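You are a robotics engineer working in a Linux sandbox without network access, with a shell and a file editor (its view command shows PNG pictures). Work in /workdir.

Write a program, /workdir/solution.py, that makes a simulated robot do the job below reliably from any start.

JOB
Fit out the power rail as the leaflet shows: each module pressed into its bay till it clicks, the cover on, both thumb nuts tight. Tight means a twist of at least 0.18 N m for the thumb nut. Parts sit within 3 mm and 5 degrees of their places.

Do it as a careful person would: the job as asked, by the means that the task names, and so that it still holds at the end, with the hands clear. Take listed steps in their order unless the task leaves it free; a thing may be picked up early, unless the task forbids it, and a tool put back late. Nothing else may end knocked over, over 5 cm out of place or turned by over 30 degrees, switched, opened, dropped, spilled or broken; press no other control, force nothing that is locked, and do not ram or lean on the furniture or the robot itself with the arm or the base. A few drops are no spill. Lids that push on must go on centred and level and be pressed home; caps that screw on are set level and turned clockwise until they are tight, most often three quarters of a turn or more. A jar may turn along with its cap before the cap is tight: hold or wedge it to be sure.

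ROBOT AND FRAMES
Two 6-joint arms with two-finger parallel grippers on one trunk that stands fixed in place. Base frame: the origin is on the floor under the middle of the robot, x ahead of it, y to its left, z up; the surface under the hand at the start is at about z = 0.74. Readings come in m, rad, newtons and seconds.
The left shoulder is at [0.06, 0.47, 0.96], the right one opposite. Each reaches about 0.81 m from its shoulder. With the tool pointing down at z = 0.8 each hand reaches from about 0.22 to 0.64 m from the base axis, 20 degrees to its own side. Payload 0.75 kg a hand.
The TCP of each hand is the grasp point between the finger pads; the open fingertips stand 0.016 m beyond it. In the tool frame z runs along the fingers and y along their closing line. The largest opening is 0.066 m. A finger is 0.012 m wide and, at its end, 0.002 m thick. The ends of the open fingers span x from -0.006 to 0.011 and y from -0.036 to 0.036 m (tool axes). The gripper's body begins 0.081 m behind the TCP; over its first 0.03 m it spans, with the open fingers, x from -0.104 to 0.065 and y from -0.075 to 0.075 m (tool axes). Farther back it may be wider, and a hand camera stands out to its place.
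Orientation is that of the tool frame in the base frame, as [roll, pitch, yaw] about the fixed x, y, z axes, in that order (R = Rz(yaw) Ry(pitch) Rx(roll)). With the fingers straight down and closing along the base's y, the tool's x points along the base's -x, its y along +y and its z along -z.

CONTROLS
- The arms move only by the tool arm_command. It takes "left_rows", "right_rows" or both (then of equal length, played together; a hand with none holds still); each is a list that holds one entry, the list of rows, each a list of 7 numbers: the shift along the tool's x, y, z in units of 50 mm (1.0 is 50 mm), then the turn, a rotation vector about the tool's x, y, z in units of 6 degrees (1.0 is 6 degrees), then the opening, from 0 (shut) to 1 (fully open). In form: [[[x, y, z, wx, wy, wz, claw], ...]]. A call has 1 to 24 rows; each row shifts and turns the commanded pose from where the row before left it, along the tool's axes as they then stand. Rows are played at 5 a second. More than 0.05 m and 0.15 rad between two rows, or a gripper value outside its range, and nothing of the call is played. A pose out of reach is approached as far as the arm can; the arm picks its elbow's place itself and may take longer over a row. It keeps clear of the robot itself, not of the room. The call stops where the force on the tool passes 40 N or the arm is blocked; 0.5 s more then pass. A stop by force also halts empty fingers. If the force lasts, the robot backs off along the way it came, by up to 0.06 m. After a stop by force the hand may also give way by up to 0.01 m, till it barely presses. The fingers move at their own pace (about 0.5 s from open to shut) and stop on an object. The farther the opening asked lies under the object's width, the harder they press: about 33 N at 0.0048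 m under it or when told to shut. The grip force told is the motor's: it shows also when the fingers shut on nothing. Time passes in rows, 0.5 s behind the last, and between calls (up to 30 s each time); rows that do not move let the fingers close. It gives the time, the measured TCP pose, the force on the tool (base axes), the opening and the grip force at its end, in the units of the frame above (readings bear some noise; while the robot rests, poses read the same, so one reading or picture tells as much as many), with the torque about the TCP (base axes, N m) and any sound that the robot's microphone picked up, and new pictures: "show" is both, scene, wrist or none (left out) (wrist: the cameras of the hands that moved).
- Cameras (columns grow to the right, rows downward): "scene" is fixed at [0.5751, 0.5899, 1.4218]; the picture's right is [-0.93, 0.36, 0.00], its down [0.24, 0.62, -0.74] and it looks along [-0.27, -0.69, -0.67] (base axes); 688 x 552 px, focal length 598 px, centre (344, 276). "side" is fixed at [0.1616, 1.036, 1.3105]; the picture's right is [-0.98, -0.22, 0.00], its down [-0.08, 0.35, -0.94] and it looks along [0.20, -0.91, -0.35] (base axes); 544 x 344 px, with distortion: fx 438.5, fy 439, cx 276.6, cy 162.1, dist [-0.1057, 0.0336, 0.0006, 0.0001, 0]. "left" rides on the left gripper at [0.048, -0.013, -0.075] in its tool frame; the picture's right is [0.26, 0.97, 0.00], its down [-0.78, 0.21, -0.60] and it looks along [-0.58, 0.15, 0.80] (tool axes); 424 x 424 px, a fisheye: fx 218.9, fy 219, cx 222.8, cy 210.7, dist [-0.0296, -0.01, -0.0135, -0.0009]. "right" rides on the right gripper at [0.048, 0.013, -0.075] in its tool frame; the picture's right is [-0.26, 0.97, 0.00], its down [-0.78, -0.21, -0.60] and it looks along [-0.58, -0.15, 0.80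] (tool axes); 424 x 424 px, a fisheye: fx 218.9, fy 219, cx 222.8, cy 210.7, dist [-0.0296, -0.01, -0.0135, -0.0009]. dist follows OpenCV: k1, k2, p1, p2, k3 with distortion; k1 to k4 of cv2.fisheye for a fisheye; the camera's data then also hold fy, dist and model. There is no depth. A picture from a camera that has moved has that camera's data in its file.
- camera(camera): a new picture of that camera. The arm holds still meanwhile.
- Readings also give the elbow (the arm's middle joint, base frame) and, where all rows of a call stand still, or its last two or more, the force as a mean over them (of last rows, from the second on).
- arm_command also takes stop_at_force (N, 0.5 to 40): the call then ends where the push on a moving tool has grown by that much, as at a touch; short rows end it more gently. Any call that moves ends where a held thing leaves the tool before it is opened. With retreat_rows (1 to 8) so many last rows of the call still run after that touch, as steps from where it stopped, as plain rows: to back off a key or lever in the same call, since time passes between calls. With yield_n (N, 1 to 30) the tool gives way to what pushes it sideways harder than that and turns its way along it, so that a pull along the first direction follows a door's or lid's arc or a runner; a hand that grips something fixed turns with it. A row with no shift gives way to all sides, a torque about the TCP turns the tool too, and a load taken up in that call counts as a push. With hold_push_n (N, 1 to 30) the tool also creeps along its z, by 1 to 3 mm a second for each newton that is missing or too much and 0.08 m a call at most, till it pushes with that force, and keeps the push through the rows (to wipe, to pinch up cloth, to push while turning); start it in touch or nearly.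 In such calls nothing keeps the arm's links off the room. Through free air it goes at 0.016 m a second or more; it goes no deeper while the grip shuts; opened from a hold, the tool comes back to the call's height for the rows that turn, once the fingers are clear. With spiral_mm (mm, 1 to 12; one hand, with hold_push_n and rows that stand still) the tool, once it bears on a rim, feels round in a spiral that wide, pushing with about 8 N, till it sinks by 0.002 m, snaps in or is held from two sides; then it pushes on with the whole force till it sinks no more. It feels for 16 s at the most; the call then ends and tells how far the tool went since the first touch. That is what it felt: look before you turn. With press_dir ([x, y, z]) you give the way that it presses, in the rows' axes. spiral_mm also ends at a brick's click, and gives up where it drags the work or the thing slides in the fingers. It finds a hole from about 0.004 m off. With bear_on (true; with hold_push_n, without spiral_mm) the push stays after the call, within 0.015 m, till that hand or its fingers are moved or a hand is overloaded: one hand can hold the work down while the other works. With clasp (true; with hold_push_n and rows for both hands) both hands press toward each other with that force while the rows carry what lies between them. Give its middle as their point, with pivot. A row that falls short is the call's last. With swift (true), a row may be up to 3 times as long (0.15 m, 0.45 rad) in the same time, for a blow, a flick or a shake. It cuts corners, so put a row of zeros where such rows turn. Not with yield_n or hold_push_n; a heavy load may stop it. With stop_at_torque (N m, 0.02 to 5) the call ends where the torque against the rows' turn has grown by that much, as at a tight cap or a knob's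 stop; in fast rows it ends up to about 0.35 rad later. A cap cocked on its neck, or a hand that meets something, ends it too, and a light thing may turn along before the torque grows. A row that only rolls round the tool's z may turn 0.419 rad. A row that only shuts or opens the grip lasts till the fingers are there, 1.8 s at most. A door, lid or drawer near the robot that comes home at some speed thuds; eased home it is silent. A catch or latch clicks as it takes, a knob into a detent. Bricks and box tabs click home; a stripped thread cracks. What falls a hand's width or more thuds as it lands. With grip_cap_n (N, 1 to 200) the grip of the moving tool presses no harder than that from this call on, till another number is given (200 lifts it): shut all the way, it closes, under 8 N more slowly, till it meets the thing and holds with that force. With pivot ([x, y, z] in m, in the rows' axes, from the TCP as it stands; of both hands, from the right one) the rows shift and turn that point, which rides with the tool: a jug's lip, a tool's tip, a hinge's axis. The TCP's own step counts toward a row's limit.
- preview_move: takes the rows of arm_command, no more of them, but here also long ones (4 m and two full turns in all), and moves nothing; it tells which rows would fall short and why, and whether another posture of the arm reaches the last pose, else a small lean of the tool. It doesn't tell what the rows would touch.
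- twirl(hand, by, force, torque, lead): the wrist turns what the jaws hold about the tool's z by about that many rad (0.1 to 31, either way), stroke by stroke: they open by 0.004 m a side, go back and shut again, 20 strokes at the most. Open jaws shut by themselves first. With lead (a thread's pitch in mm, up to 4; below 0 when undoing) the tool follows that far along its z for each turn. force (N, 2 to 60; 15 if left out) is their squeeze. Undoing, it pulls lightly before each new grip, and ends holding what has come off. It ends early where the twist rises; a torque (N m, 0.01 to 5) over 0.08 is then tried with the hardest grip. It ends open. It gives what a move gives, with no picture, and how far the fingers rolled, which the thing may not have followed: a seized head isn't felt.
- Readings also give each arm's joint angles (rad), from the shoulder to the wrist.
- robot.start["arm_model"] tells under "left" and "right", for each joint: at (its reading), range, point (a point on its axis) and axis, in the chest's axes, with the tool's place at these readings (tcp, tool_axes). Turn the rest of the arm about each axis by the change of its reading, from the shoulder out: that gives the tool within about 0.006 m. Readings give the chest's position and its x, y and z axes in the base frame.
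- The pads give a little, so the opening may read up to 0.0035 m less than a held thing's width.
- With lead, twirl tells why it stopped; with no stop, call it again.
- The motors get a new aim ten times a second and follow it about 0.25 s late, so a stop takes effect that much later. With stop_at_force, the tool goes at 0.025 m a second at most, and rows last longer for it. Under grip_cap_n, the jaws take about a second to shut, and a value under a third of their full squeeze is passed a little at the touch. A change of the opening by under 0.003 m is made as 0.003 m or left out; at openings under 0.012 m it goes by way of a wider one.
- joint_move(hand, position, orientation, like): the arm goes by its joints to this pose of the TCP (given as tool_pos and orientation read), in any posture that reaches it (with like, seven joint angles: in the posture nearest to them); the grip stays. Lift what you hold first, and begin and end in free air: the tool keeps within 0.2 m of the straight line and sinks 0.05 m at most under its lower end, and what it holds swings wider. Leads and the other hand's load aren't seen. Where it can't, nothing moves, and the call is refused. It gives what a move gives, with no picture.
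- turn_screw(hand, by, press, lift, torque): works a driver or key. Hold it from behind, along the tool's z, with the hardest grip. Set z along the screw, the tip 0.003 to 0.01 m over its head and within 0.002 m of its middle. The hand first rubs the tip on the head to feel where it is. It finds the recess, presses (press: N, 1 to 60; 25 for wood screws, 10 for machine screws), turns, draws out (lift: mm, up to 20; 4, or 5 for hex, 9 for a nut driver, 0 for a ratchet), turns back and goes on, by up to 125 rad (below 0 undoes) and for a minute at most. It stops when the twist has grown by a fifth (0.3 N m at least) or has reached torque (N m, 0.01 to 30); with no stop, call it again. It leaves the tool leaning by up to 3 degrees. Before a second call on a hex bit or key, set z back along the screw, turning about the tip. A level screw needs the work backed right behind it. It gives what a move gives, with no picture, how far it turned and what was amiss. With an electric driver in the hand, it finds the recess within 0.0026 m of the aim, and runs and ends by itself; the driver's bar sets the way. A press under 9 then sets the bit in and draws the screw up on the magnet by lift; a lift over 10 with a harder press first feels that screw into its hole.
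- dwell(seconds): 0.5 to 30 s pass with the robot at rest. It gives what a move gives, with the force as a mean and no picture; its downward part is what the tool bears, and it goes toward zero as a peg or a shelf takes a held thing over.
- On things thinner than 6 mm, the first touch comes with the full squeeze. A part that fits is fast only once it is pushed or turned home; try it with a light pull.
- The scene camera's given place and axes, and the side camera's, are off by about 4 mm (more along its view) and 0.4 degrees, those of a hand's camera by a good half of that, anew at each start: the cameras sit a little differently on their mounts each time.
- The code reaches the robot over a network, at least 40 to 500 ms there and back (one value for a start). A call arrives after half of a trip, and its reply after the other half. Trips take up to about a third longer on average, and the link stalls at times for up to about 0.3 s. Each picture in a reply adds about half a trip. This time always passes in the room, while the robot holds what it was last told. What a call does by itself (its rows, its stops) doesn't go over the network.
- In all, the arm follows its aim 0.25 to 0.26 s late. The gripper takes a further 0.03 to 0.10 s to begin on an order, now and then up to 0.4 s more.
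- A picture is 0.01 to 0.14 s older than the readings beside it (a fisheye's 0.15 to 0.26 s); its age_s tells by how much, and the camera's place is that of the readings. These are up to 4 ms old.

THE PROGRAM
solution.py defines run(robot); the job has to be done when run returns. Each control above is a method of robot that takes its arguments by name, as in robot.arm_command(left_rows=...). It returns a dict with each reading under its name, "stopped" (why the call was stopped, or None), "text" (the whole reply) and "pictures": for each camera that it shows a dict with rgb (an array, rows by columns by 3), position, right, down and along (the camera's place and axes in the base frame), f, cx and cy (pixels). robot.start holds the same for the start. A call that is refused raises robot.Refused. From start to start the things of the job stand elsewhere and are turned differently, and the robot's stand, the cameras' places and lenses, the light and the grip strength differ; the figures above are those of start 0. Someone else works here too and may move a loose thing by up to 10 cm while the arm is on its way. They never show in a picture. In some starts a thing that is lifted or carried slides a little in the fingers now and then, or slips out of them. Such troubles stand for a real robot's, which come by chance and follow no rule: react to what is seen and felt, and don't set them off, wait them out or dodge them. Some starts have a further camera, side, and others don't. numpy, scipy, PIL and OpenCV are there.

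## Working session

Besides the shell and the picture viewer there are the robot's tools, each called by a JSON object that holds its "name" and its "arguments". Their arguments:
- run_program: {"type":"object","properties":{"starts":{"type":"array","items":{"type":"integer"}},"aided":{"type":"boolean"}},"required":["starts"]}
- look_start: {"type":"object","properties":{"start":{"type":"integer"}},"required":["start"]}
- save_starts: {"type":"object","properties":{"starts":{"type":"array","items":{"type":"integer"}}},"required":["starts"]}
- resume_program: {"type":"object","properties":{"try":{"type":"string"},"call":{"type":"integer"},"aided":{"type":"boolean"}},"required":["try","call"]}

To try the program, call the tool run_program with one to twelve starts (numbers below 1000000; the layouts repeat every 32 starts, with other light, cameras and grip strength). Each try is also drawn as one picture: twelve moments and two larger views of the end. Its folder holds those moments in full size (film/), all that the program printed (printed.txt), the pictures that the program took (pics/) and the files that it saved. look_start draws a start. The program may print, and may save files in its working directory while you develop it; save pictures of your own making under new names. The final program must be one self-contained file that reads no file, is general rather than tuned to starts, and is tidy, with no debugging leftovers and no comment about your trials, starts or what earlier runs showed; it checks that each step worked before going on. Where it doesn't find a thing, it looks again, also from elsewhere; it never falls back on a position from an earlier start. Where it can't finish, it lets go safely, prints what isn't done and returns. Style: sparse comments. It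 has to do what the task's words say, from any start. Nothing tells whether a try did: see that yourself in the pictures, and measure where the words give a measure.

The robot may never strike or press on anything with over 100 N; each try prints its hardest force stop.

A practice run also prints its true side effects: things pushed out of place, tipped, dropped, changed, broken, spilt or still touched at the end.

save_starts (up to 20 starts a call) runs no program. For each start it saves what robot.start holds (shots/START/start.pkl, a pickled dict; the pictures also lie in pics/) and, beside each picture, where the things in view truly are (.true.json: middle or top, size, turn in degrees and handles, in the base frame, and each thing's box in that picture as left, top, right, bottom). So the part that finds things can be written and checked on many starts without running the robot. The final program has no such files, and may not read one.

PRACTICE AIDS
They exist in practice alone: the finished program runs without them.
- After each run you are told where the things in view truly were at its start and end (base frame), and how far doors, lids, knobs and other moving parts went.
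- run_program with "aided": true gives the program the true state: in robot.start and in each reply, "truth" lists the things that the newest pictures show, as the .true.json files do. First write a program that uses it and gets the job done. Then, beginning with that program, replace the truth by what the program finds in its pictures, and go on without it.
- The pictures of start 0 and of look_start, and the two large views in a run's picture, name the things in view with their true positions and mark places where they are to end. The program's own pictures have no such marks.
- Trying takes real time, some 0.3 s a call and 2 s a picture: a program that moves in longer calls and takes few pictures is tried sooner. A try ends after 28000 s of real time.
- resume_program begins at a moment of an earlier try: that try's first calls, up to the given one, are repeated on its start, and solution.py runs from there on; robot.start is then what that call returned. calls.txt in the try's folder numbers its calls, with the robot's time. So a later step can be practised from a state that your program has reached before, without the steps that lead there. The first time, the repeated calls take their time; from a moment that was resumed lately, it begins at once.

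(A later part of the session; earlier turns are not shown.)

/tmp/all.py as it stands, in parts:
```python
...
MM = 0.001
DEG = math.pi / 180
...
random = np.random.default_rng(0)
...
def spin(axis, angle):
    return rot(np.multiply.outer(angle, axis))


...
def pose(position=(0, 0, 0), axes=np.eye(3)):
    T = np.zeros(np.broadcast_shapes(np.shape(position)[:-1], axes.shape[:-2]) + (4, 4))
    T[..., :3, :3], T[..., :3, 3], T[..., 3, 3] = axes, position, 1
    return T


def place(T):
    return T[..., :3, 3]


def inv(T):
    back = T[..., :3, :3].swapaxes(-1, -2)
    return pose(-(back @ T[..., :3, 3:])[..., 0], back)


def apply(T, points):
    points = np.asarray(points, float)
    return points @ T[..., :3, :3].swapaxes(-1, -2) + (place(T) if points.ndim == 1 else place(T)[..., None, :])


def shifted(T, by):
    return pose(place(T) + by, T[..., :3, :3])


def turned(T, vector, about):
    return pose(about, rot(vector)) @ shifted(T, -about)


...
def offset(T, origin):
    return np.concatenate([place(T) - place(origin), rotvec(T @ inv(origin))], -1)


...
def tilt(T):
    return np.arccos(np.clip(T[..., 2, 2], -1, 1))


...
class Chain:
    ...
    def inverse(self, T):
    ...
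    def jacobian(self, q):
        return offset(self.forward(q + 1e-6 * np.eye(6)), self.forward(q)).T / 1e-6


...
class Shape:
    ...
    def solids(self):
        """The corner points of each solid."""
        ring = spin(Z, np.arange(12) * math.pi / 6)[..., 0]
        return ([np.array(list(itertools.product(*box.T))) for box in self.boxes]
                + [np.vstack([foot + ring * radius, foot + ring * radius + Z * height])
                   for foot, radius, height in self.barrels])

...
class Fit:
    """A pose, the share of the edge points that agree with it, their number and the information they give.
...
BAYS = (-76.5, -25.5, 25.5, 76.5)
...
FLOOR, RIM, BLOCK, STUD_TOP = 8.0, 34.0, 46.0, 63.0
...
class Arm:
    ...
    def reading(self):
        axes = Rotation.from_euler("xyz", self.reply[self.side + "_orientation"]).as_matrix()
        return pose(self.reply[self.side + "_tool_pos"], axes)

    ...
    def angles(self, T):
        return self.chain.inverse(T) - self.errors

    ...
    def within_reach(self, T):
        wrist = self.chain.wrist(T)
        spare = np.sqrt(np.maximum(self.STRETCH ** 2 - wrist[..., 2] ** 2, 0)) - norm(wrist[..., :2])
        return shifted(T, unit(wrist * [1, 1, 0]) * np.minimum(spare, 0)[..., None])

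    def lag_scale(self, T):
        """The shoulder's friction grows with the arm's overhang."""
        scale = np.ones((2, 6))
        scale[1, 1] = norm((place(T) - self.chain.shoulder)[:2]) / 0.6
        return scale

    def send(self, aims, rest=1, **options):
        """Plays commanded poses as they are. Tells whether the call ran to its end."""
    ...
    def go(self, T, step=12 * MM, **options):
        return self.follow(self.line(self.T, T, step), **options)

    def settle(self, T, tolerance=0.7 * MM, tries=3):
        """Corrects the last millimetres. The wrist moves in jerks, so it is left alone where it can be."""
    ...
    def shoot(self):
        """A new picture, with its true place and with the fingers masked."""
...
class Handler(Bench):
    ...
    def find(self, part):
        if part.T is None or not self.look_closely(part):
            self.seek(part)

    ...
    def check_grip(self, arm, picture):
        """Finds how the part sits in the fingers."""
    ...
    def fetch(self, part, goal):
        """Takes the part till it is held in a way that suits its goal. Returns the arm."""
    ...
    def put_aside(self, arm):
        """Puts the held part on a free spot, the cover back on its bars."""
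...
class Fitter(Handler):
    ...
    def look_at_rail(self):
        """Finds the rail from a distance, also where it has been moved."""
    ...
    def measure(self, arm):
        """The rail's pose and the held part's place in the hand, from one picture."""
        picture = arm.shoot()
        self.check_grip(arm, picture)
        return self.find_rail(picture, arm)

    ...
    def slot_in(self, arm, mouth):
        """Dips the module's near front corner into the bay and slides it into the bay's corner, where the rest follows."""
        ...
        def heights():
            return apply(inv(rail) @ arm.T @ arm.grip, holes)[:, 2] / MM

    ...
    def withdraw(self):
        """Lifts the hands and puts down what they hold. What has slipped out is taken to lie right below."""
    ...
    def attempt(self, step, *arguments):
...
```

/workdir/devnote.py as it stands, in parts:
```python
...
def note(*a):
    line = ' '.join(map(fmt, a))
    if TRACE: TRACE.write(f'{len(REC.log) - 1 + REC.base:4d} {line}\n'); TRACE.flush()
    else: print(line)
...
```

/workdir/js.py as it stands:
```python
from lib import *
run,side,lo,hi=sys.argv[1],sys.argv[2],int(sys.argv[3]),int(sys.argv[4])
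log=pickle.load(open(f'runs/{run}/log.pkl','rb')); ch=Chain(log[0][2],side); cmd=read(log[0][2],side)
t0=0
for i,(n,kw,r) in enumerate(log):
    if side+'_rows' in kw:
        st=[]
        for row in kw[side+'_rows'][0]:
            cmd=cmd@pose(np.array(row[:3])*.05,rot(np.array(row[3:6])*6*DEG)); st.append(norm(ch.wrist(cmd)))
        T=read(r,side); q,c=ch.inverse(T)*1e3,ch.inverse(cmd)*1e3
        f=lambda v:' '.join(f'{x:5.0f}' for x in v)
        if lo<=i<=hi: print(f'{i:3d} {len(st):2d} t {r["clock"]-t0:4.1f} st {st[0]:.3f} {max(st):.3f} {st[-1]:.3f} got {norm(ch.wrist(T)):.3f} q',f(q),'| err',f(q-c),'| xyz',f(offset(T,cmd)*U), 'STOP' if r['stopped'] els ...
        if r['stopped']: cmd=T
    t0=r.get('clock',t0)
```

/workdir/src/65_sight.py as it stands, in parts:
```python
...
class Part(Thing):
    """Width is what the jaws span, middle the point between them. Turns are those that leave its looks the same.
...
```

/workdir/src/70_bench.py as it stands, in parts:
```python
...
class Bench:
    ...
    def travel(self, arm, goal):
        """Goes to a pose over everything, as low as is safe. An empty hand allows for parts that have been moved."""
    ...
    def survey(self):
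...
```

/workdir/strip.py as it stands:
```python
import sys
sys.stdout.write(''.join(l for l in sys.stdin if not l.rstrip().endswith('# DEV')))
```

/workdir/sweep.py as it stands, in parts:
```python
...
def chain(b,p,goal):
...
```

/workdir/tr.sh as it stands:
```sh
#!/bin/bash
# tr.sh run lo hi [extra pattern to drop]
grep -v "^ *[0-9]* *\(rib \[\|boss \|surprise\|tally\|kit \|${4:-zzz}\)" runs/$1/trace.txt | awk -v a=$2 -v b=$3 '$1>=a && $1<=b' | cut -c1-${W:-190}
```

```bash
cd /workdir && cat ins.py; python ins.py '02[78]*' | cut -c1-170
```

```text
"""ins.py globs : one line for each insertion"""
import glob,re,sys
for g in sys.argv[1:]:
  for f in sorted(glob.glob(f'runs/{g}/trace.txt')):
    plan=None; tries=[]; 
    for l in open(f):
        w=l.replace('[',' ').replace(']',' ').split()
        if len(w)<3: continue
        if w[1]=='plan' and w[3]=='module': plan=(w[2],w[4],w[7],'x' if abs(float(w[9]))>.5 else 'y'); tries=[]
        if w[1]=='end' and plan: tries.append(f'{-float(w[4]):.0f}')
        if w[1]=='corners' and plan: tries[-1]+=f'({max(map(float,w[2:6])):.0f},{min(map(float,w[2:6])):.0f})'
        if (w[1:3]==['in','bay'] or w[1]=='TROUBLE') and plan and tries:
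            print(f[5:-10].replace('_start',':'),w[0],*plan,' '.join(tries),'->',(f'{w[3]} h{w[7]}' if w[1]=='in' else ' '.join(w[5:]))); plan=None
027:71 71 red right 30.00 x 10(-10,-10) -> 0.78 h16.1
027:71 122 white right 30.00 y 8(-6,-10) -> 0.67 h18.0
027:71 256 white right 20.00 y 2 3 3 3 -> does not go into its bay
027:71 292 white right 10.00 x 10(-9,-10) -> 0.71 h16.7
027:71 349 blue right 30.00 y 9(-7,-10) -> 0.74 h17.0
027:73 55 red right 50.00 y 9(-9,-9) -> 0.75 h17.9
027:73 88 white left 50.00 x 10(-9,-10) -> 0.68 h18.0
027:73 132 white right 20.00 y 8(-8,-8) -> 0.76 h18.8
027:73 195 blue right 60.00 y 9(-3,-9) 6(-5,-6) -> 0.75 h18.8
027:74 115 red left 40.00 y 6(-2,-10) 9(-9,-9) -> 0.80 h16.7
027:74 150 white left 40.00 y 10(-10,-10) -> 0.67 h16.2
027:74 187 white right 50.00 y 8(-4,-10) -> 0.49 h18.6
027:74 247 blue right 40.00 y 3 9(-7,-12) -> 0.79 h18.2
027:76 68 red left 40.00 x 10(-9,-10) -> 0.74 h16.2
027:76 100 white left 60.00 x 10(-8,-11) -> 0.55 h18.4
027:76 146 white right 60.00 x 8(-7,-9) -> 0.65 h19.1
027:76 202 blue right 30.00 y 10(-10,-10) -> 0.63 h15.9
027:85 97 red left 50.00 y 9(-8,-9) -> 0.77 h18.2
027:85 134 white left 50.00 x 9(-9,-9) -> 0.70 h19.0
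027:85 172 white right 60.00 x 8(-9,-9) -> 0.77 h17.3
027:85 229 blue right 50.00 y 4 8(-6,-9) -> 0.71 h18.6
027:86 76 red right 50.00 x 0 8(-8,-8) -> 0.65 h18.5
027:86 115 white right 60.00 x 8(-5,-8) -> 0.78 h18.7
027:86 181 white right 60.00 x 1 2 9(-7,-9) -> 0.78 h18.0
027:86 249 blue right 40.00 y 2 9(-8,-8) -> 0.76 h17.7
028:66 105 red left 20.00 x 0 1 -1 9(-9,-10) -> 0.77 h16.2
028:66 159 white left 60.00 x 2 3 4(-6,-6) -> 0.23 h2.51
028:72 52 red right 50.00 y 10(-9,-10) -> 0.77 h16.1
028:72 92 white left 40.00 y 9(-9,-9) -> 0.76 h17.5
028:72 134 white right 20.00 y 4 -2 -> does not go into its bay
028:72 170 white right 20.00 y 9(-7,-9) -> 0.75 h17.6
028:72 254 blue right 50.00 y 9(-8,-9) -> 0.87 h19.1
028:75 54 red right 30.00 x 10(-10,-10) -> 0.82 h16.2
028:75 108 white right 40.00 y 9(-8,-8) -> 0.72 h18.0
028:75 143 white right 10.00 x 10(-9,-10) -> 0.73 h17.7
028:75 205 blue right 30.00 y 1 7(-10,-11) -> 0.82 h15.3
028:77 105 red left 40.00 y 10(-12,-13) -> 0.64 h12.5
028:77 159 white left 10.00 x 1 -1 -0 -0 -> does not go into its bay
028:77 223 white left 20.00 y 1 2 3 3 -> does not go into its bay
028:77 254 white left 10.00 y 8(-7,-7) -> 0.60 h19.0
028:77 289 white right 40.00 y 8(-6,-10) -> 0.71 h19.1
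028:77 360 blue left 40.00 y 10(-10,-10) -> 0.62 h16.2
028:78 72 red left 40.00 x 8(-8,-8) -> 0.83 h17.5
028:78 103 white left 30.00 y 10(-10,-11) -> 0.80 h15.5
028:78 140 white left 50.00 x 9(-10,-10) -> 0.71 h18.5
028:78 200 blue left 60.00 x 2 8(-8,-9) -> 0.76 h17.6
028:82 50 red right 40.00 y 10(-10,-10) -> 0.77 h16.9
028:82 87 white left 60.00 y 9(-6,-10) -> 0.71 h17.2
028:82 127 white right 10.00 x 10(-9,-9) -> 0.67 h17.7
028:82 193 blue right 50.00 y 1 9(-8,-9) -> 0.73 h16.9
028:91 54 red right 30.00 x 10(-10,-11) -> 0.75 h15.5
028:91 107 white right 30.00 y 8(-8,-8) -> 0.70 h17.9
028:91 175 white right 10.00 x 9(-8,-9) -> 0.70 h17.6
028:91 267 blue right 30.00 y -0 8(-8,-9) -> 0.75 h17.5
028:95 53 red right 50.00 y 10(-9,-9) -> 0.70 h16.4
028:95 87 white left 40.00 y 10(-10,-10) -> 0.79 h16.6
028:95 122 white right 20.00 y 9(-7,-8) -> 0.70 h17.9
028:95 158 blue right 50.00 y 9(-9,-16) -> 0.86 h17.1
```

```bash
cd /workdir && for a in "028_start77 118 159" "028_start77 183 223" "028_start66 66 101"; do echo $a; W=120 ./tr.sh $a "rail \|sight\|plan\|gap \|at grasp\|next\|level\|TEXT"; done | cut -c1-130
```

```text
028_start77 118 159
 125 grip 0.69 0.69 79.37 [0.34 0.11 -0.42 -0.28 0.44 0.05] [0.06 -0.01 0.04 0.01 0.09 0.03] gap 44.10
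 127 grip 0.60 0.61 79.06 [-0.28 -0.20 -0.20 0.19 -0.48 0.02] [-0.02 -0.02 -0.14 0.01 -0.09 -0.01] gap 44.10
 130    start [0.23 0.48 -3.99 0.15 0.32 0.34]
 131    step [0.24 1.85 0.17 3.23 -3.07 -0.57] [-7.20 6.10 5.20]
 132    step [0.06 0.19 -0.96 2.69 -3.29 0.04] [-7.50 5.90 4.60]
 133    end [0.37 1.33 -0.69 0.40 -0.17 -0.28] [-9.50 9.60 6.80]
 136 grip 0.50 0.62 80.54 [-0.55 0.00 -1.04 0.15 0.03 -0.15] [2.41 0.10 0.97 0.05 3.65 -0.06] gap 44.10
 138    start [-0.29 0.32 0.72 0.24 0.23 0.10]
 139    step [-0.09 2.65 1.32 3.20 -3.55 -0.39] [-7.90 4.90 4.20]
 140    step [0.29 1.96 0.60 3.01 -3.32 0.00] [-7.10 6.60 6.50]
 141    end [1.25 2.48 0.73 0.48 -0.29 0.32] [-8.70 8.80 6.00]
 144 grip 0.65 0.69 83.21 [0.49 0.02 -0.31 -0.02 1.06 -0.10] [0.38 -0.02 0.14 0.05 0.63 0.01] gap 44.10
 145    start [0.04 0.35 0.19 -0.01 -0.32 -0.07]
 146    step [0.01 2.99 0.58 3.30 -3.38 -0.65] [-6.70 6.20 4.90]
 147    step [0.09 1.49 -0.24 2.69 -3.36 -0.32] [-9.20 7.50 5.00]
 148    end [0.50 2.24 0.00 0.43 0.14 -0.07] [-10.0 9.70 5.90]
 151 grip 0.47 0.65 82.58 [-0.12 0.05 -0.01 0.02 0.97 0.17] [1.58 -0.17 -0.00 0.16 2.07 -0.21] gap 44.10
 154    start [-0.24 0.40 -0.14 0.17 0.12 -0.23]
 155    step [0.24 1.51 0.22 2.84 -3.27 -0.10] [-8.50 7.50 3.70]
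 156    step [0.43 0.73 -0.51 2.72 -3.26 -0.21] [-9.00 7.40 4.30]
 157    end [0.57 2.24 0.11 0.22 0.10 -0.11] [-12.1 11.4 7.70]
 159 TROUBLE the white module does not go into its bay
028_start77 183 223
 186 grip 0.80 0.80 82.31 [-0.20 -0.00 0.14 -0.10 -0.19 0.01] [-0.01 -0.01 -0.01 0.02 -0.02 -0.01] gap 44.10
 188 grip 0.69 0.69 83.22 [-0.58 0.13 0.73 0.06 -0.30 0.10] [-0.04 0.01 0.03 -0.01 -0.04 -0.01] gap 44.10
 191    start [-1.24 1.04 -1.60 0.16 0.18 0.09]
 192    step [1.89 0.75 0.76 3.44 -3.22 0.45] [-6.50 2.50 6.60]
 193    step [1.43 0.53 0.70 3.47 -2.88 0.68] [2.50 -2.00 9.50]
 194    end [1.47 1.22 -0.51 0.09 -0.10 0.15] [-10.0 5.30 5.70]
 197 grip 0.36 0.70 83.87 [-1.13 -0.07 0.51 0.10 0.50 -0.26] [4.51 -0.09 -0.57 0.05 5.48 0.03] gap 44.10
 200    start [-0.16 0.09 0.67 0.08 0.17 0.10]
 201    step [0.36 2.22 0.57 3.71 -2.97 0.13] [-7.00 4.90 5.30]
 202    step [1.97 2.05 -0.39 3.90 -2.94 -0.16] [5.00 -2.50 12.2]
 203    end [1.81 0.29 -1.70 -0.13 -0.09 0.18] [-7.20 4.00 3.80]
 206 grip 0.58 0.63 81.40 [0.67 0.20 -0.20 -0.07 2.38 0.18] [0.64 -0.06 -0.62 -0.05 0.63 0.02] gap 44.10
 208    start [0.37 0.87 -0.21 -0.05 0.02 0.31]
 209    step [1.14 0.59 -0.39 3.16 -2.88 0.28] [-5.40 2.90 4.70]
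 210    step [1.23 1.02 -0.71 3.60 -2.91 0.40] [3.80 -1.40 13.3]
 212    end [2.18 1.36 -2.67 -0.01 -0.73 0.24] [-2.60 2.30 15.3]
 215 grip 0.63 0.63 81.28 [0.09 -0.07 -0.33 0.08 0.40 -0.08] [0.03 -0.01 -0.02 -0.00 0.05 -0.02] gap 44.10
 217    start [-0.06 -0.37 0.64 -0.42 0.05 -0.25]
 218    step [0.84 0.95 -1.28 3.41 -2.66 0.56] [-3.90 2.80 4.60]
 219    step [0.95 0.50 -1.52 3.32 -2.94 0.25] [1.10 0.30 9.80]
 221    end [1.55 0.92 -2.94 -0.14 -0.66 0.51] [-2.30 2.30 13.5]
 223 TROUBLE the white module does not go into its bay
028_start66 66 101
  66 grip 0.67 0.67 73.73 [-0.06 0.04 -0.43 0.01 0.14 -0.05] [0.16 -0.01 0.07 0.01 0.26 -0.00] gap 43.90
  68 grip 0.72 0.79 72.64 [-0.10 -0.04 0.01 0.04 -0.18 -0.04] [-0.87 0.00 -0.65 0.03 -1.54 -0.10] gap 43.90
  69    start [-0.14 -0.32 -0.03 -0.35 0.24 0.32]
  70    step [0.74 1.68 0.54 3.21 -3.28 -0.53] [-6.60 4.70 7.20]
  71    step [0.43 1.02 -0.28 3.10 -3.28 -0.42] [0.60 -0.80 7.30]
  72    end [0.51 1.23 -0.12 0.42 -0.00 -0.70] [-9.90 9.10 8.40]
  75 grip 0.69 0.72 69.27 [-0.23 0.10 -0.06 -0.01 0.38 0.21] [1.53 -0.03 0.67 0.09 2.25 -0.21] gap 43.90
  78    start [0.78 -0.49 0.51 -0.34 -0.14 -0.14]
  79    step [-0.09 1.60 -0.63 3.18 -3.40 -0.06] [-5.40 5.30 6.30]
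  80    step [0.18 1.07 -1.14 3.14 -3.15 -0.58] [-6.20 5.50 4.20]
  81    end [0.61 1.80 -1.25 0.69 -0.19 -0.69] [-11.5 10.6 10.1]
  84 grip 0.62 0.84 69.38 [0.07 0.06 -0.47 0.05 0.03 -0.08] [2.61 -0.02 1.33 0.06 4.34 -0.13] gap 43.90
  87    start [-0.21 -1.27 0.16 0.06 -0.11 -0.15]
  88    step [0.23 2.54 0.95 3.15 -3.35 -0.21] [-8.30 7.10 6.90]
  89    step [0.22 2.13 0.45 3.12 -3.13 -0.60] [-6.80 5.50 7.90]
  90    end [1.11 3.18 0.64 0.61 -0.36 -0.11] [-10.2 8.20 8.00]
  93 grip 0.68 0.75 75.93 [0.06 0.03 0.03 -0.00 0.59 0.07] [1.56 -0.08 -0.10 0.05 1.80 -0.09] gap 43.90
  96    start [0.03 -0.49 0.35 -0.09 0.02 -0.24]
  97    step [-0.65 -0.84 -6.97 2.58 -3.07 0.13] [-5.10 2.50 -0.30]
  98    end [-0.42 -0.64 -9.11 -0.30 0.04 0.08] [-8.80 8.10 3.60]
  99 grip 0.85 0.85 76.41 [-0.75 -0.01 0.02 0.02 -0.92 -0.16] [-0.03 0.01 -0.04 -0.01 -0.09 -0.01] gap 43.90
  99    corners [-8.83 -9.78 -8.84 -9.80]
```

```bash
cd /workdir && cat build.sh && cat > exp/s1.py <<'E'


def bear2(arm, path, force, point, down=True):
    path = arm.within_reach(np.reshape(path, (-1, 4, 4)))
    q, falling, aims = arm.chain.inverse(arm.reading()), None, []
    for T, load in zip(path, np.broadcast_to(force, (len(path), 3))):
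        goal = arm.angles(T)
        torques = arm.chain.jacobian(goal).T @ np.concatenate([load, np.cross(T[:3, :3] @ point, load)])
        moves = np.abs(goal - q) > 2 * arm.STILL
        falling = np.where(moves, goal < q, torques < 0 if falling is None else falling) & ((np.arange(6) != 1) | (not down))
        q = np.where(moves, goal, q)
        aims.append(arm.chain.forward(goal + torques / arm.STIFFNESS - np.choose(falling, arm.lag * arm.lag_scale(T))))
    return arm.send(aims)


def slot_new(self, arm, mouth, far, down):
    lead, centre = np.array([arm.outward, 1.0, 0.0]) * (1 if far else -1), place(arm.grip)
    axis = np.cross(Z, lead) * (4.0 - np.abs(arm.grip[1, :3]))

    def tool(forward, height, slant, twist=0.0):
        slanted = turned(np.eye(4), (axis * slant + Z * twist) * DEG, lead * 22.5 * MM)
        return mouth @ shifted(slanted, (lead * forward + Z * height) * MM) @ inv(arm.grip)

    def found():
        return place(inv(mouth) @ arm.T @ arm.grip) / MM

    def bear(force, *marks, down=True):
        marks = [arm.T, *marks]
        bear2(arm, np.concatenate([arm.line(a, b, 1.2 * MM) for a, b in zip(marks, marks[1:])]), -force * Z, centre, down)
        note("   step", offset(inv(mouth) @ arm.T @ arm.grip, np.eye(4)) * U, arm.force)

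    arm.go(tool(-2.2, 3, 1), 5 * MM)
    arm.settle(tool(-2.2, 3, 1), MM, 2)
    note("   start", offset(arm.T, tool(-2.2, 3, 1)) * U)
    bear(1.5, tool(-2.2, -3, 1))
    forward, steps = np.full(3, 1.2), 0
    for twist in (0, 0, 0, 1.5, -1.5, 0):
        bear(2.5, tool(forward, found()[2] - 4, 1, twist), down=down)
        steps += 1
        if found()[2] < -2.5:
            break
        forward = np.clip(forward + 0.8 * (0.6 - found() * lead), 1.0, 4.5)
    else:
        return False, steps
    bear(3, tool(0.5, found()[2] - 6, 0.7), tool(0, -9, 0))
    if found()[2] > -7:
        bear(6, tool(0, -9, 0))
    if found()[2] > -6.5:
        return False, steps
    self.check_grip(arm, arm.shoot())
    corners = apply(inv(mouth) @ arm.T @ arm.grip, arm.load.shape.solids()[0][::2])
    note("   corners", corners[:, 2] * 1e3)
    return corners[:, 2].max() < -3 * MM, steps


def run(robot):
    f = Fitter(robot)
    f.survey(); f.attempt(f.prepare)
    res = {}
    parts = sorted((p for p in f.parts if isinstance(p, Module)), key=lambda p: p.T[1, 3])
    for part, bay in ((parts[0], BAYS[3]), (parts[-1], BAYS[0])):
      try:
        mouth = pose(np.array([bay, 0, RIM]) * MM)
        f.find(part)
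        arm = f.fetch(part, f.rail.T @ mouth)
        f.travel(arm, f.rail.T @ shifted(mouth, Z * 10 * MM) @ inv(arm.grip))
        line = f"{arm.side} lean {180 - tilt(arm.grip) / DEG:.0f} {'x' if abs(arm.grip[1, 0]) > .5 else 'y'} tally {part.tally:.1f}:"
        res = {v: [] for v in 'OABC'}
        try:
          for k in range(4):
            err = pose(np.append(random.normal(size=2) * 0.5 * MM, 0), spin(Z, random.normal() * 0.5 * DEG))
            for v in 'OABC':
                rail = f.measure(arm)
                note("VARIANT", v)
                ok, n = (f.slot_in(arm, rail @ mouth @ err), 0) if v == 'O' else slot_new(f, arm, rail @ mouth @ err, v == 'B', v != 'C')
                res[v].append(f"{n or '+'}" if ok else 'x')
                arm.go(shifted(arm.T, Z * (rail[2, 3] + (RIM + 8) * MM - (arm.T @ arm.grip)[2, 3])), 3 * MM, free=False)
                arm.go(rail @ shifted(mouth, Z * 8 * MM) @ inv(arm.grip), 3 * MM)
        finally:
            print(line, *(v + ' ' + ''.join(r) for v, r in res.items()))
        f.put_aside(arm)
      except Trouble as t:
        print('trouble', t); f.withdraw(); f.look_at_rail()
E
./build.sh exp/s1.py
```

```text
#!/bin/bash
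# build.sh [experiment]  : dev build;  build.sh final : final build
cd /workdir
if [ "$1" = final ]; then cat src/*.py | python3 strip.py > solution.py; else cat src/*.py $1 dev.py > solution.py; fi
python3 -m py_compile solution.py && wc -l solution.py
2365 solution.py
```

{"name": "run_program", "arguments": {"starts": [77,66,86,73]}}

```text
start 77: the program ran to its end; ended at 575 s after 369 calls; force stops 0; side effects: none; picture: runs/029_start77/film.png
truly, at the start (base frame, m): rail cover middle [0.385, 0.065, 0.766], turned -90.0 degrees; red switch module middle [0.572, -0.191, 0.768], turned -162.0 degrees; white mains module middle [0.53, 0.294, 0.773], turned -64.0 degrees; white mains module middle [0.415, -0.181, 0.773], turned 77.0 degrees; blue charging module middle [0.437, 0.368, 0.773], turned 97.0 degrees; thumb nut middle [0.427, 0.268, 0.758], turned -19.0 degrees; thumb nut middle [0.488, -0.255, 0.75], turned 81.0 degrees; power rail board middle [0.443, 0.065, 0.751], turned -90.0 degrees; power rail middle [0.503, 0.065, 0.781], turned -90.0 degrees; power rail leaflet middle [0.729, 0.109, 0.873], turned -89.0 degrees; filler cap middle [0.358, -0.342, 0.748], turned 90.0 degrees; gauge cap middle [0.433, -0.342, 0.766], turned 90.0 degrees
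truly, at the end (base frame, m): rail cover middle [0.384, 0.065, 0.766], turned -90.0 degrees; red switch module middle [0.378, -0.115, 0.773], turned -90.0 degrees; white mains module middle [0.529, 0.294, 0.773], turned -64.0 degrees; white mains module middle [0.414, -0.18, 0.773], turned 77.0 degrees; blue charging module middle [0.38, 0.324, 0.773], turned -45.0 degrees; thumb nut middle [0.426, 0.268, 0.758], turned -19.0 degrees; thumb nut middle [0.488, -0.255, 0.75], turned 82.0 degrees; purple cutting middle [0.344, -0.422, 0.794], turned 170.0 degrees; green cutting middle [0.41, -0.422, 0.794], turned 90.0 degrees; filler cap middle [0.358, -0.342, 0.748], turned 90.0 degrees; gauge cap middle [0.433, -0.342, 0.766], turned 90.0 degrees; purple cutting middle [0.476, -0.422, 0.794], turned -110.0 degrees; cutting block middle [0.443, -0.422, 0.75], turned -90.0 degrees; power rail board middle [0.442, 0.065, 0.751], turned -90.0 degrees; power rail middle [0.495, 0.064, 0.781], turned -90.0 degrees; green cutting middle [0.542, -0.422, 0.794], turned -30.0 degrees
right lean 39 y tally 1.0: O ++++ A 1221 B 212x C x111
left lean 1 y tally 0.3: O ++++ A 1111 B 1112 C 3113
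calls 369 pictures 80 real 802 in calls 762 cpu 38 clock 575.1

start 66: the program ran to its end; ended at 339 s after 223 calls; force stops 0; side effects: none; picture: runs/029_start66/film.png
truly, at the start (base frame, m): rail cover middle [0.435, 0.015, 0.766], turned -90.0 degrees; red switch module middle [0.607, -0.187, 0.771], turned 117.0 degrees; white mains module middle [0.587, 0.211, 0.773], turned -111.0 degrees; white mains module middle [0.41, -0.23, 0.773], turned 178.0 degrees; blue charging module middle [0.368, 0.296, 0.769], turned -102.0 degrees; thumb nut middle [0.531, 0.336, 0.75], turned 81.0 degrees; thumb nut middle [0.481, -0.211, 0.758], turned -80.0 degrees; power rail board middle [0.493, 0.015, 0.751], turned -90.0 degrees; power rail middle [0.553, 0.015, 0.781], turned -90.0 degrees; filler cap middle [0.408, -0.392, 0.748], turned 90.0 degrees; gauge cap middle [0.483, -0.392, 0.766], turned 90.0 degrees
truly, at the end (base frame, m): rail cover middle [0.435, 0.015, 0.766], turned -90.0 degrees; red switch module middle [0.608, -0.187, 0.77], turned 117.0 degrees; white mains module middle [0.587, 0.21, 0.773], turned -111.0 degrees; white mains module middle [0.43, -0.164, 0.773], turned -89.0 degrees; blue charging module middle [0.431, 0.276, 0.773], turned -166.0 degrees; thumb nut middle [0.531, 0.336, 0.75], turned 81.0 degrees; thumb nut middle [0.492, -0.262, 0.758], turned -83.0 degrees; power rail middle [0.545, 0.011, 0.781], turned -93.0 degrees; power rail board middle [0.493, 0.015, 0.751], turned -90.0 degrees; purple cutting middle [0.394, -0.472, 0.794], turned 170.0 degrees; filler cap middle [0.408, -0.392, 0.748], turned 90.0 degrees; green cutting middle [0.46, -0.472, 0.794], turned 90.0 degrees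; gauge cap middle [0.483, -0.392, 0.766], turned 90.0 degrees; purple cutting middle [0.526, -0.472, 0.794], turned -110.0 degrees; cutting block middle [0.493, -0.472, 0.75], turned -90.0 degrees; power rail leaflet middle [0.786, -0.057, 0.873], turned -87.0 degrees
right lean 40 x tally 1.0: O ++++ A 1111 B 2111 C 1144
trouble the blue module is not in the hand
calls 223 pictures 51 real 477 in calls 448 cpu 30 clock 338.7

start 86: the program ran to its end; ended at 738 s after 394 calls; force stops 0; side effects: none; picture: runs/029_start86/film.png
truly, at the start (base frame, m): rail cover middle [0.485, -0.135, 0.766], turned -90.0 degrees; red switch module middle [0.611, -0.431, 0.773], turned 161.0 degrees; white mains module middle [0.448, 0.104, 0.773], turned -69.0 degrees; white mains module middle [0.46, -0.353, 0.773], turned 143.0 degrees; blue charging module middle [0.516, 0.193, 0.769], turned -113.0 degrees; thumb nut middle [0.61, 0.138, 0.758], turned 34.0 degrees; thumb nut middle [0.576, -0.337, 0.758], turned -152.0 degrees; power rail board middle [0.543, -0.135, 0.751], turned -90.0 degrees; power rail middle [0.603, -0.135, 0.781], turned -90.0 degrees; filler cap middle [0.458, -0.542, 0.748], turned 90.0 degrees; gauge cap middle [0.533, -0.542, 0.766], turned 90.0 degrees
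truly, at the end (base frame, m): rail cover middle [0.485, -0.135, 0.766], turned -90.0 degrees; red switch module middle [0.505, -0.395, 0.773], turned 59.0 degrees; white mains module middle [0.448, 0.104, 0.773], turned -69.0 degrees; white mains module middle [0.46, -0.353, 0.773], turned 143.0 degrees; blue charging module middle [0.609, -0.393, 0.773], turned -30.0 degrees; thumb nut middle [0.61, 0.138, 0.758], turned 34.0 degrees; thumb nut middle [0.52, -0.33, 0.758], turned -153.0 degrees; gauge cap middle [0.533, -0.542, 0.766], turned 90.0 degrees; filler cap middle [0.458, -0.542, 0.748], turned 90.0 degrees; green cutting middle [0.642, -0.622, 0.794], turned -30.0 degrees; purple cutting middle [0.576, -0.622, 0.794], turned -110.0 degrees; cutting block middle [0.543, -0.622, 0.75], turned -90.0 degrees; green cutting middle [0.51, -0.622, 0.794], turned 90.0 degrees; power rail middle [0.577, -0.141, 0.781], turned -89.0 degrees; purple cutting middle [0.444, -0.622, 0.794], turned 170.0 degrees; power rail board middle [0.543, -0.135, 0.751], turned -90.0 degrees
right lean 10 x tally 1.2: O ++++ A 1123 B 1112 C 1112
right lean 53 x tally 4.9: O x+++ A 2x11 B 1222 C 5211
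calls 394 pictures 83 real 928 in calls 887 cpu 38 clock 737.6

start 73: the program ran to its end; ended at 517 s after 253 calls; force stops 0; side effects: none; picture: runs/029_start73/film.png
truly, at the start (base frame, m): rail cover middle [0.385, -0.035, 0.766], turned -90.0 degrees; red switch module middle [0.411, -0.364, 0.769], turned 8.0 degrees; white mains module middle [0.528, 0.233, 0.773], turned -154.0 degrees; white mains module middle [0.319, -0.261, 0.769], turned 50.0 degrees; blue charging module middle [0.374, 0.25, 0.773], turned 89.0 degrees; thumb nut middle [0.428, 0.23, 0.758], turned -118.0 degrees; thumb nut middle [0.441, -0.039, 0.758], turned -179.0 degrees; power rail board middle [0.443, -0.035, 0.751], turned -90.0 degrees; power rail middle [0.503, -0.035, 0.781], turned -90.0 degrees; power rail leaflet middle [0.683, -0.036, 0.873], turned -90.0 degrees; filler cap middle [0.358, -0.442, 0.748], turned 90.0 degrees; gauge cap middle [0.433, -0.442, 0.766], turned 90.0 degrees
truly, at the end (base frame, m): rail cover middle [0.385, -0.035, 0.766], turned -90.0 degrees; red switch module middle [0.407, -0.257, 0.773], turned -120.0 degrees; white mains module middle [0.527, 0.232, 0.773], turned -154.0 degrees; white mains module middle [0.318, -0.261, 0.769], turned 50.0 degrees; blue charging module middle [0.357, 0.184, 0.773], turned 16.0 degrees; thumb nut middle [0.428, 0.23, 0.758], turned -118.0 degrees; thumb nut middle [0.441, -0.039, 0.758], turned -179.0 degrees; power rail middle [0.498, -0.056, 0.781], turned -89.0 degrees; power rail board middle [0.443, -0.035, 0.751], turned -90.0 degrees; power rail leaflet middle [0.683, -0.036, 0.873], turned -90.0 degrees; gauge cap middle [0.433, -0.442, 0.766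], turned 90.0 degrees; filler cap middle [0.358, -0.442, 0.748], turned 90.0 degrees; teal t-shirt middle [0.449, 0.76, 0.742], its own corners (two of the hem, then the upper outer ends) [[0.189, 0.578, 0.742], [0.189, 0.942, 0.743], [0.576, 1.035, 0.743], [0.576, 0.486, 0.743]], the middle of its top edge [0.673, 0.76, 0.742], 100% lying open
right lean 0 x tally 2.1: O +xx+ A 112x B 111x C 1x3x
left lean 30 y tally 0.7: O x A  B  C 
trouble the blue module is not in the hand
calls 253 pictures 48 real 692 in calls 657 cpu 31 clock 516.5
```

```bash
cd /workdir
W=150 ./tr.sh 029_start66 195 230 | tail -22; echo; W=150 ./tr.sh 029_start73 205 260 | tail -32
```

```text
 201 sight blue module 0.84 0.78 91.82 contrast 1.27 (366.9 300.6 769.0 tilt 15.4 yaw -101.0) moved [-0.47 0.44 -0.91]
 201 plan blue module left 1.17 lean 40.00 closing [0.00 1.00 0.00] rests 712
 205 sight blue module 0.90 0.89 104.26 contrast 1.37 (367.6 300.8 769.0 tilt 15.7 yaw -100.6) moved [0.64 0.18 -0.08]
 209 at grasp [-0.38 0.02 -1.05 0.20 -0.16 -0.30] [-0.70 0.30 -3.20]
 210 gap 44.30 [0.42 0.24 -0.17 0.18 -0.24 -0.29] [-1.28 0.09 -0.50]
 212 grip 0.35 0.41 69.91 [-1.04 0.19 -0.71 0.04 0.65 -0.09] [0.88 -0.11 -0.67 0.02 1.56 -0.10] gap 44.30
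 213    lift [-0.47 0.49 39.3 0.25 0.06 -0.13] [-0.80 -0.70 -4.70]
 215 put down (429.0 279.4 772.7 tilt 0.1 yaw -164.5) [1.65 0.91 2.60 -0.04 -0.25 -0.19] [0.80 2.70 7.60]
 223 rail from afar 0.88 448.47 [-0.32 0.30 -1.24 0.14 -0.38 -0.13]

 205    step [13.9 -6.13 0.10 3.92 4.01 1.10] [14.6 7.00 10.4]
 206    step [11.7 -8.13 0.17 2.97 3.75 -2.22] [13.9 6.80 10.8]
 207    step [13.3 -8.54 0.14 3.26 3.59 -0.53] [13.0 7.90 11.5]
 211 put down (407.3 -259.9 771.8 tilt 0.2 yaw -120.4) [-0.09 -1.63 3.53 0.20 -0.43 -0.10] [-3.60 -4.30 11.8]
 217 sight blue module 0.85 0.85 102.16 contrast 1.08 (379.9 245.1 773.6 tilt 0.3 yaw -91.8) moved [2.41 0.39 -0.38]
 217 plan blue module left 0.08 lean 30.00 closing [-0.00 -1.00 0.00] rests 508
 220 sight blue module 0.78 0.75 90.47 contrast 0.95 (379.0 245.5 772.9 tilt 0.6 yaw 88.5) moved [-0.85 0.40 -0.67]
 224 at grasp [0.59 0.28 -0.56 0.02 -0.16 -0.10] [3.70 -3.70 -2.30]
 225 gap 44.00 [0.09 0.47 -0.36 0.06 -0.31 -0.18] [3.78 -3.83 -0.09]
 227 grip 0.77 0.77 64.49 [0.07 0.06 -0.40 0.03 0.15 -0.07] [0.04 0.00 0.02 -0.01 0.07 0.00] gap 44.00
 227 next 0.00 3.08
 230 grip 0.73 0.73 64.48 [0.14 0.02 -0.04 -0.00 0.06 0.05] [0.05 -0.01 0.05 -0.00 0.10 0.01] gap 44.00
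 230 rail 0.48 230.85 [-2.43 -5.87 -0.18 -0.04 -0.05 -0.29]
 230 VARIANT O
 233    start [1.81 -0.91 6.68 -0.73 -0.35 0.75]
 234    step [6.25 1.64 6.61 3.50 -3.80 0.57] [-2.40 -0.70 14.0]
 235    step [7.67 -0.53 3.51 3.52 -3.64 0.73] [5.70 -7.00 14.4]
 236    level [5.76 -0.68 1.60 0.61 -0.65 -0.69] [-2.50 -2.60 6.90]
 236    end [5.76 -0.68 1.60 0.61 -0.65 -0.69] [-2.50 -2.60 6.90]
 239 grip 0.30 0.28 65.57 [1.49 -0.19 2.15 -0.07 -0.52 0.01] [-2.80 -0.31 3.22 -0.02 -3.62 -0.23] gap 44.30
 240    lift [0.12 5.91 33.6 1.09 0.65 -0.10] [-1.20 0.90 -4.00]
 244 put down (380.5 180.3 771.8 tilt 0.2 yaw 14.6) [4.23 4.82 4.75 0.39 -0.46 0.36] [-7.00 12.4 21.4]
 253 rail from afar 0.84 442.32 [1.39 -12.6 -1.17 0.27 0.06 0.77]
```

```bash
cd /workdir && W=130 ./tr.sh 029_start73 150 204 "grip\|start\|rail 0.[789]" | tail -60; python kv.py 029_start66 205 212 1.5 && cp v/a.png v/b.png && python kv.py 029_start73 227 240 1.5 && python -c "
import cv2,numpy as np
a,b=cv2.imread('v/a.png'),cv2.imread('v/b.png'); w=max(a.shape[1],b.shape[1]); p=lambda i:np.pad(i,((0,0),(0,w-i.shape[1]),(0,0))); cv2.imwrite('v/a.png',np.vstack([p(b),p(a)]))"
```

```text
 152    step [1.00 1.48 1.00 2.85 3.61 -0.16] [-3.40 -2.20 7.20]
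 153    step [1.71 -1.18 -1.62 3.12 3.90 -0.05] [10.5 8.70 -2.90]
 154    step [1.74 -1.29 -2.22 3.12 4.02 -0.05] [-1.10 -0.30 1.70]
 155    step [1.75 -1.29 -2.51 3.12 4.02 -0.05] [-3.60 -2.70 1.60]
 156    step [1.90 -1.16 -13.0 -0.11 -0.23 0.02] [-11.4 -7.90 0.20]
 157    corners [-13.5 -12.0 -13.3 -11.8]
 160 VARIANT O
 164    step [0.77 0.89 -6.70 2.63 3.64 -0.22] [-8.50 -7.50 0.00]
 165    level [1.14 0.60 -12.5 0.18 -0.17 0.04] [-12.1 -9.50 0.30]
 165    end [1.14 0.60 -12.5 0.18 -0.17 0.04] [-12.1 -9.50 0.30]
 166    corners [-11.2 -13.1 -11.0 -12.9]
 169 VARIANT A
 171    step [-1.25 2.86 0.18 3.09 3.72 0.26] [-1.80 -1.00 13.5]
 172    step [-0.54 -1.15 -4.32 3.00 4.36 0.58] [7.50 6.90 9.40]
 173    step [-0.50 0.29 -3.92 0.25 0.17 0.17] [-13.7 -11.3 7.30]
 174    step [0.05 -0.29 -5.60 0.25 -0.18 0.59] [-14.4 -11.9 11.0]
 177 VARIANT B
 182    step [29.7 -23.4 2.73 -2.14 -3.93 -1.14] [-1.80 -1.20 5.50]
 184    step [30.7 -25.8 1.45 -2.81 -4.10 -0.55] [12.3 8.20 9.40]
 186    step [30.7 -24.9 1.24 -2.24 -3.83 -0.71] [-7.50 -4.40 6.60]
 188    step [30.7 -26.3 1.42 -2.55 -4.47 -1.17] [-9.40 -7.20 3.70]
 190    step [30.9 -24.7 1.11 -1.76 -4.23 0.21] [-6.40 -4.90 8.00]
 192    step [30.2 -25.5 1.14 -2.18 -4.33 -2.71] [-3.30 -4.00 6.40]
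 194    step [30.2 -25.2 0.93 -2.14 -3.98 -1.23] [1.20 -1.10 5.00]
 197 rail 0.55 145.15 [-2.82 -2.77 0.12 0.05 -0.00 0.85]
 197 VARIANT C
 201    step [12.1 -9.44 1.12 3.45 3.59 -0.98] [13.1 9.80 10.7]
 202    step [12.8 -9.38 1.17 2.96 3.69 -0.46] [-9.10 -8.10 4.90]
 203    step [13.0 -6.78 0.42 3.50 3.48 -0.77] [-12.9 -9.00 5.40]
 204    step [12.4 -5.56 0.31 3.76 4.04 -0.66] [0.40 -3.90 8.20]
```

View /workdir/v/a.png

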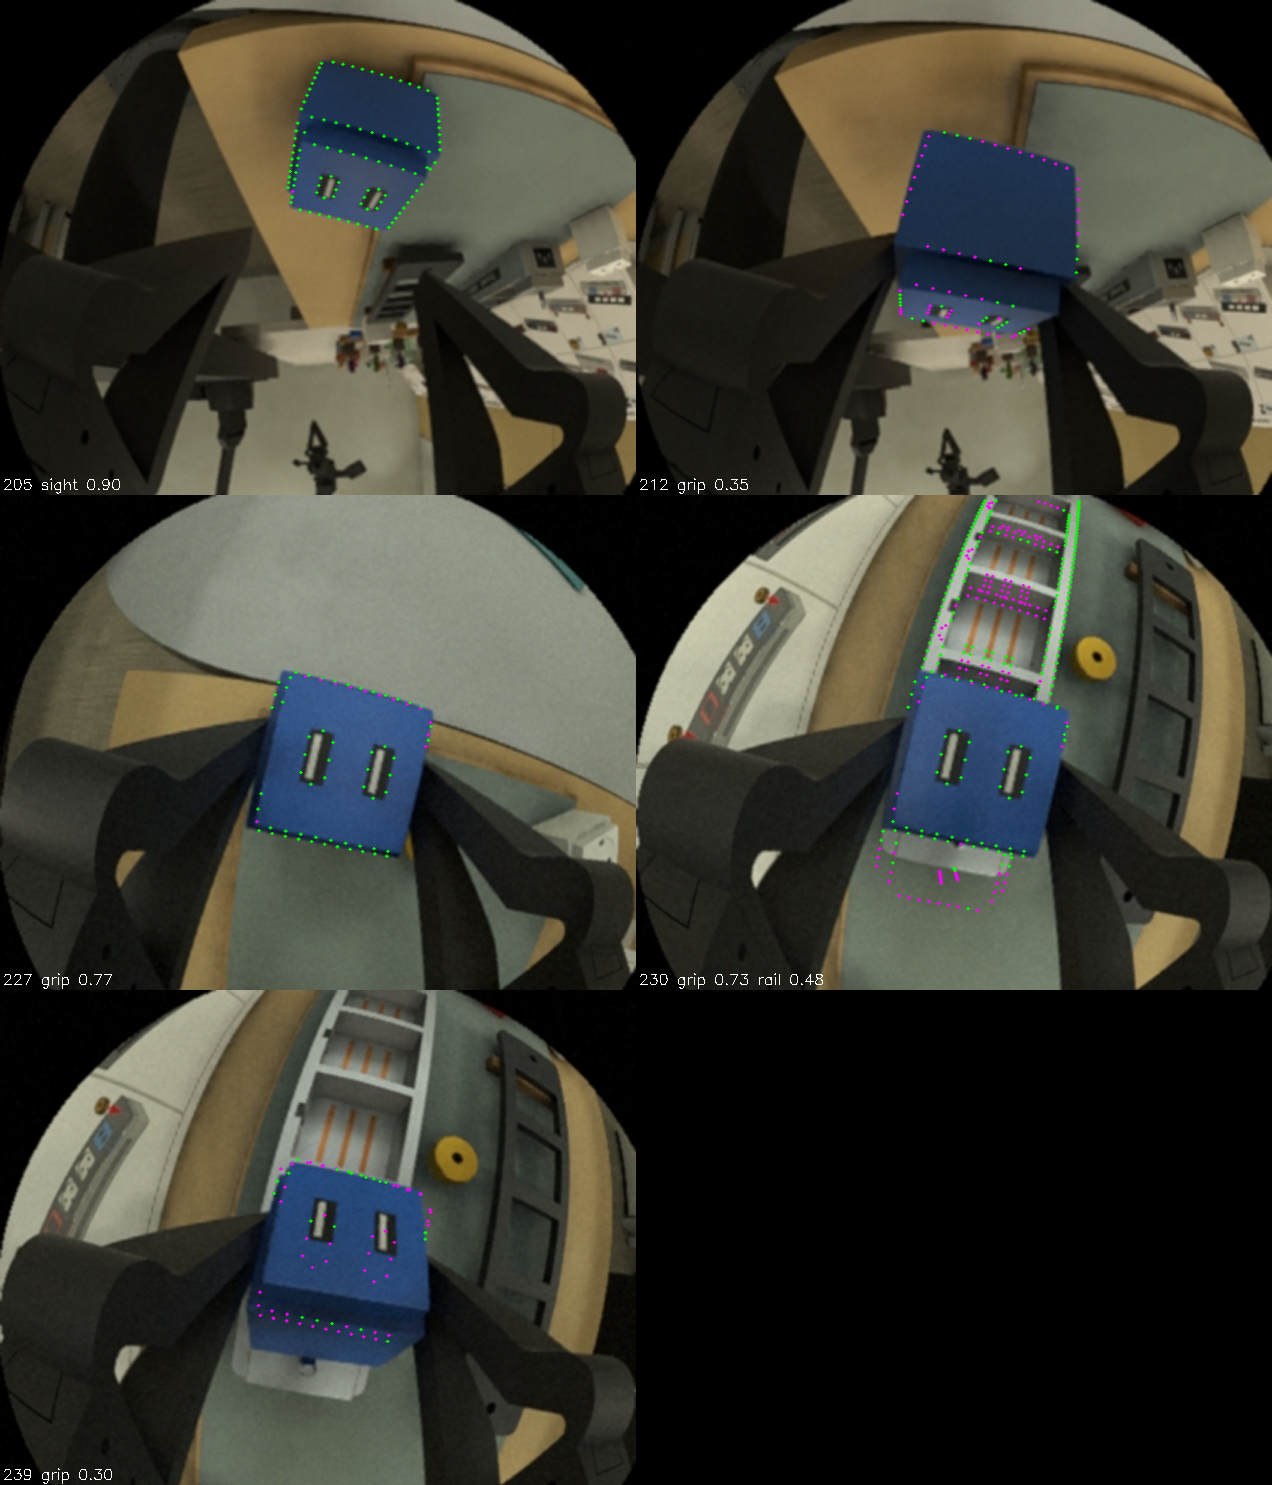

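```bash
cd /workdir && python js.py 029_start73 right 172 184 | cut -c1-170; grep -n "TEXT\|STOP\|surprise" runs/029_start73/trace.txt | awk '$2>=174 && $2<=184' | cut -c1-200;  W=170 ./tr.sh 029_start73 176 181
```

```text
172  6 t  2.0 st 0.565 0.565 0.561 got 0.563 q   656   907   950    76  1251   613 | err     4    -5   -19     7     3    -9 | xyz     2     6     8     1    -1     1 
173  8 t  2.3 st 0.565 0.584 0.584 got 0.583 q   666  1012   743    45  1435   647 | err    -0   -22     4     8     5    -6 | xyz     0     2    11     1    -0     0 
174  6 t  1.9 st 0.582 0.583 0.583 got 0.583 q   668  1015   743    40  1435   642 | err     2   -25     2     3    16    -3 | xyz    -1     1    14     0    -0     0 
175  6 t  2.0 st 0.584 0.585 0.585 got 0.586 q   668  1005   713    38  1472   644 | err     1    49    -9     1     6    -2 | xyz    -4    -3   -25    -2     2     0 
176  2 t  1.2 st 0.584 0.584 0.584 got 0.584 q   665  1001   732    50  1463   651 | err     3    42    -7     6    -2    -4 | xyz    -4     0   -22    -1     2     0 
178  4 t  2.3 st 0.598 0.598 0.598 got 0.602 q   637  1176   431   178  1827   634 | err    18    38   -86    17    26     6 | xyz    -2    14     3     1    -1     1 
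179  4 t  1.6 st 0.594 0.594 0.593 got 0.595 q   633  1119   567   178  1778   614 | err    29    14   -41    36    -9   -23 | xyz    -6    23     3     3    -0     3 
180  5 t  1.8 st 0.594 0.595 0.595 got 0.595 q   619  1108   572   157  1796   626 | err    19    43     2    23   -10   -12 | xyz   -12    10   -23     0     2     2 
181 24 t  5.5 st 0.596 0.597 0.597 got 0.599 q   608  1139   492   145  1820   641 | err    -1    -6   -36     7    28     7 | xyz     2     3    14     1    -0    -0 
182 15 t  3.8 st 0.597 0.597 0.597 got 0.599 q   607  1146   504   156  1796   637 | err    -2    -4   -24     7    13     2 | xyz     3     2     9     1    -0    -0 
183 24 t  5.7 st 0.597 0.597 0.597 got 0.599 q   607  1149   505   160  1803   627 | err     1     2   -30    12     5   -10 | xyz     3     5     6     2    -1     1 
184 11 t  3.0 st 0.597 0.597 0.597 got 0.599 q   607  1151   502   158  1806   628 | err    -3     2   -33     8     5    -9 | xyz     5     3     7     1    -1     0 
243: 176       surprise r [-0.37 -2.06 10.8 4.47 -0.00 -0.01] [1.00 1.00 0.00 0.00 0.00 0.00] [-2.35 -10.9 -13.6 -3.95 -0.32 -3.02 2.35 40.9 7.60 2.95 9.32 4.02]
247: 178       surprise r [14.4 44.5 -94.5 14.0 24.6 1.25] [1.00 0.00 1.00 0.00 0.00 1.00] [-2.29 -10.5 -12.0 -3.28 -0.32 -3.02 2.29 40.5 5.99 2.28 9.32 4.02]
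248: 179       surprise r [10.5 -12.7 40.7 13.9 -23.8 -0.00] [1.00 0.00 0.00 1.00 0.00 0.00] [-2.29 -10.5 -12.0 -3.28 -0.32 -3.02 2.29 40.5 5.99 2.28 9.32 4.02]
249: 180       surprise r [-3.21 -22.5 46.5 -6.71 -6.37 -6.77] [1.00 1.00 1.00 1.00 0.00 0.00] [-3.86 -12.4 -5.88 -5.36 -3.89 -3.02 3.86 42.4 -0.12 4.36 12.9 4.02]
 177 grip 0.50 0.86 84.94 [-0.19 -0.08 1.30 0.47 -1.32 -0.05] [-4.26 0.15 -3.52 0.01 -11.9 0.06] gap 44.00
 177 rail 0.90 211.66 [0.11 -0.09 -0.03 0.31 0.13 0.03]
 177 VARIANT B
 180    start [-34.1 -27.6 0.62 -0.75 0.61 0.16]
```

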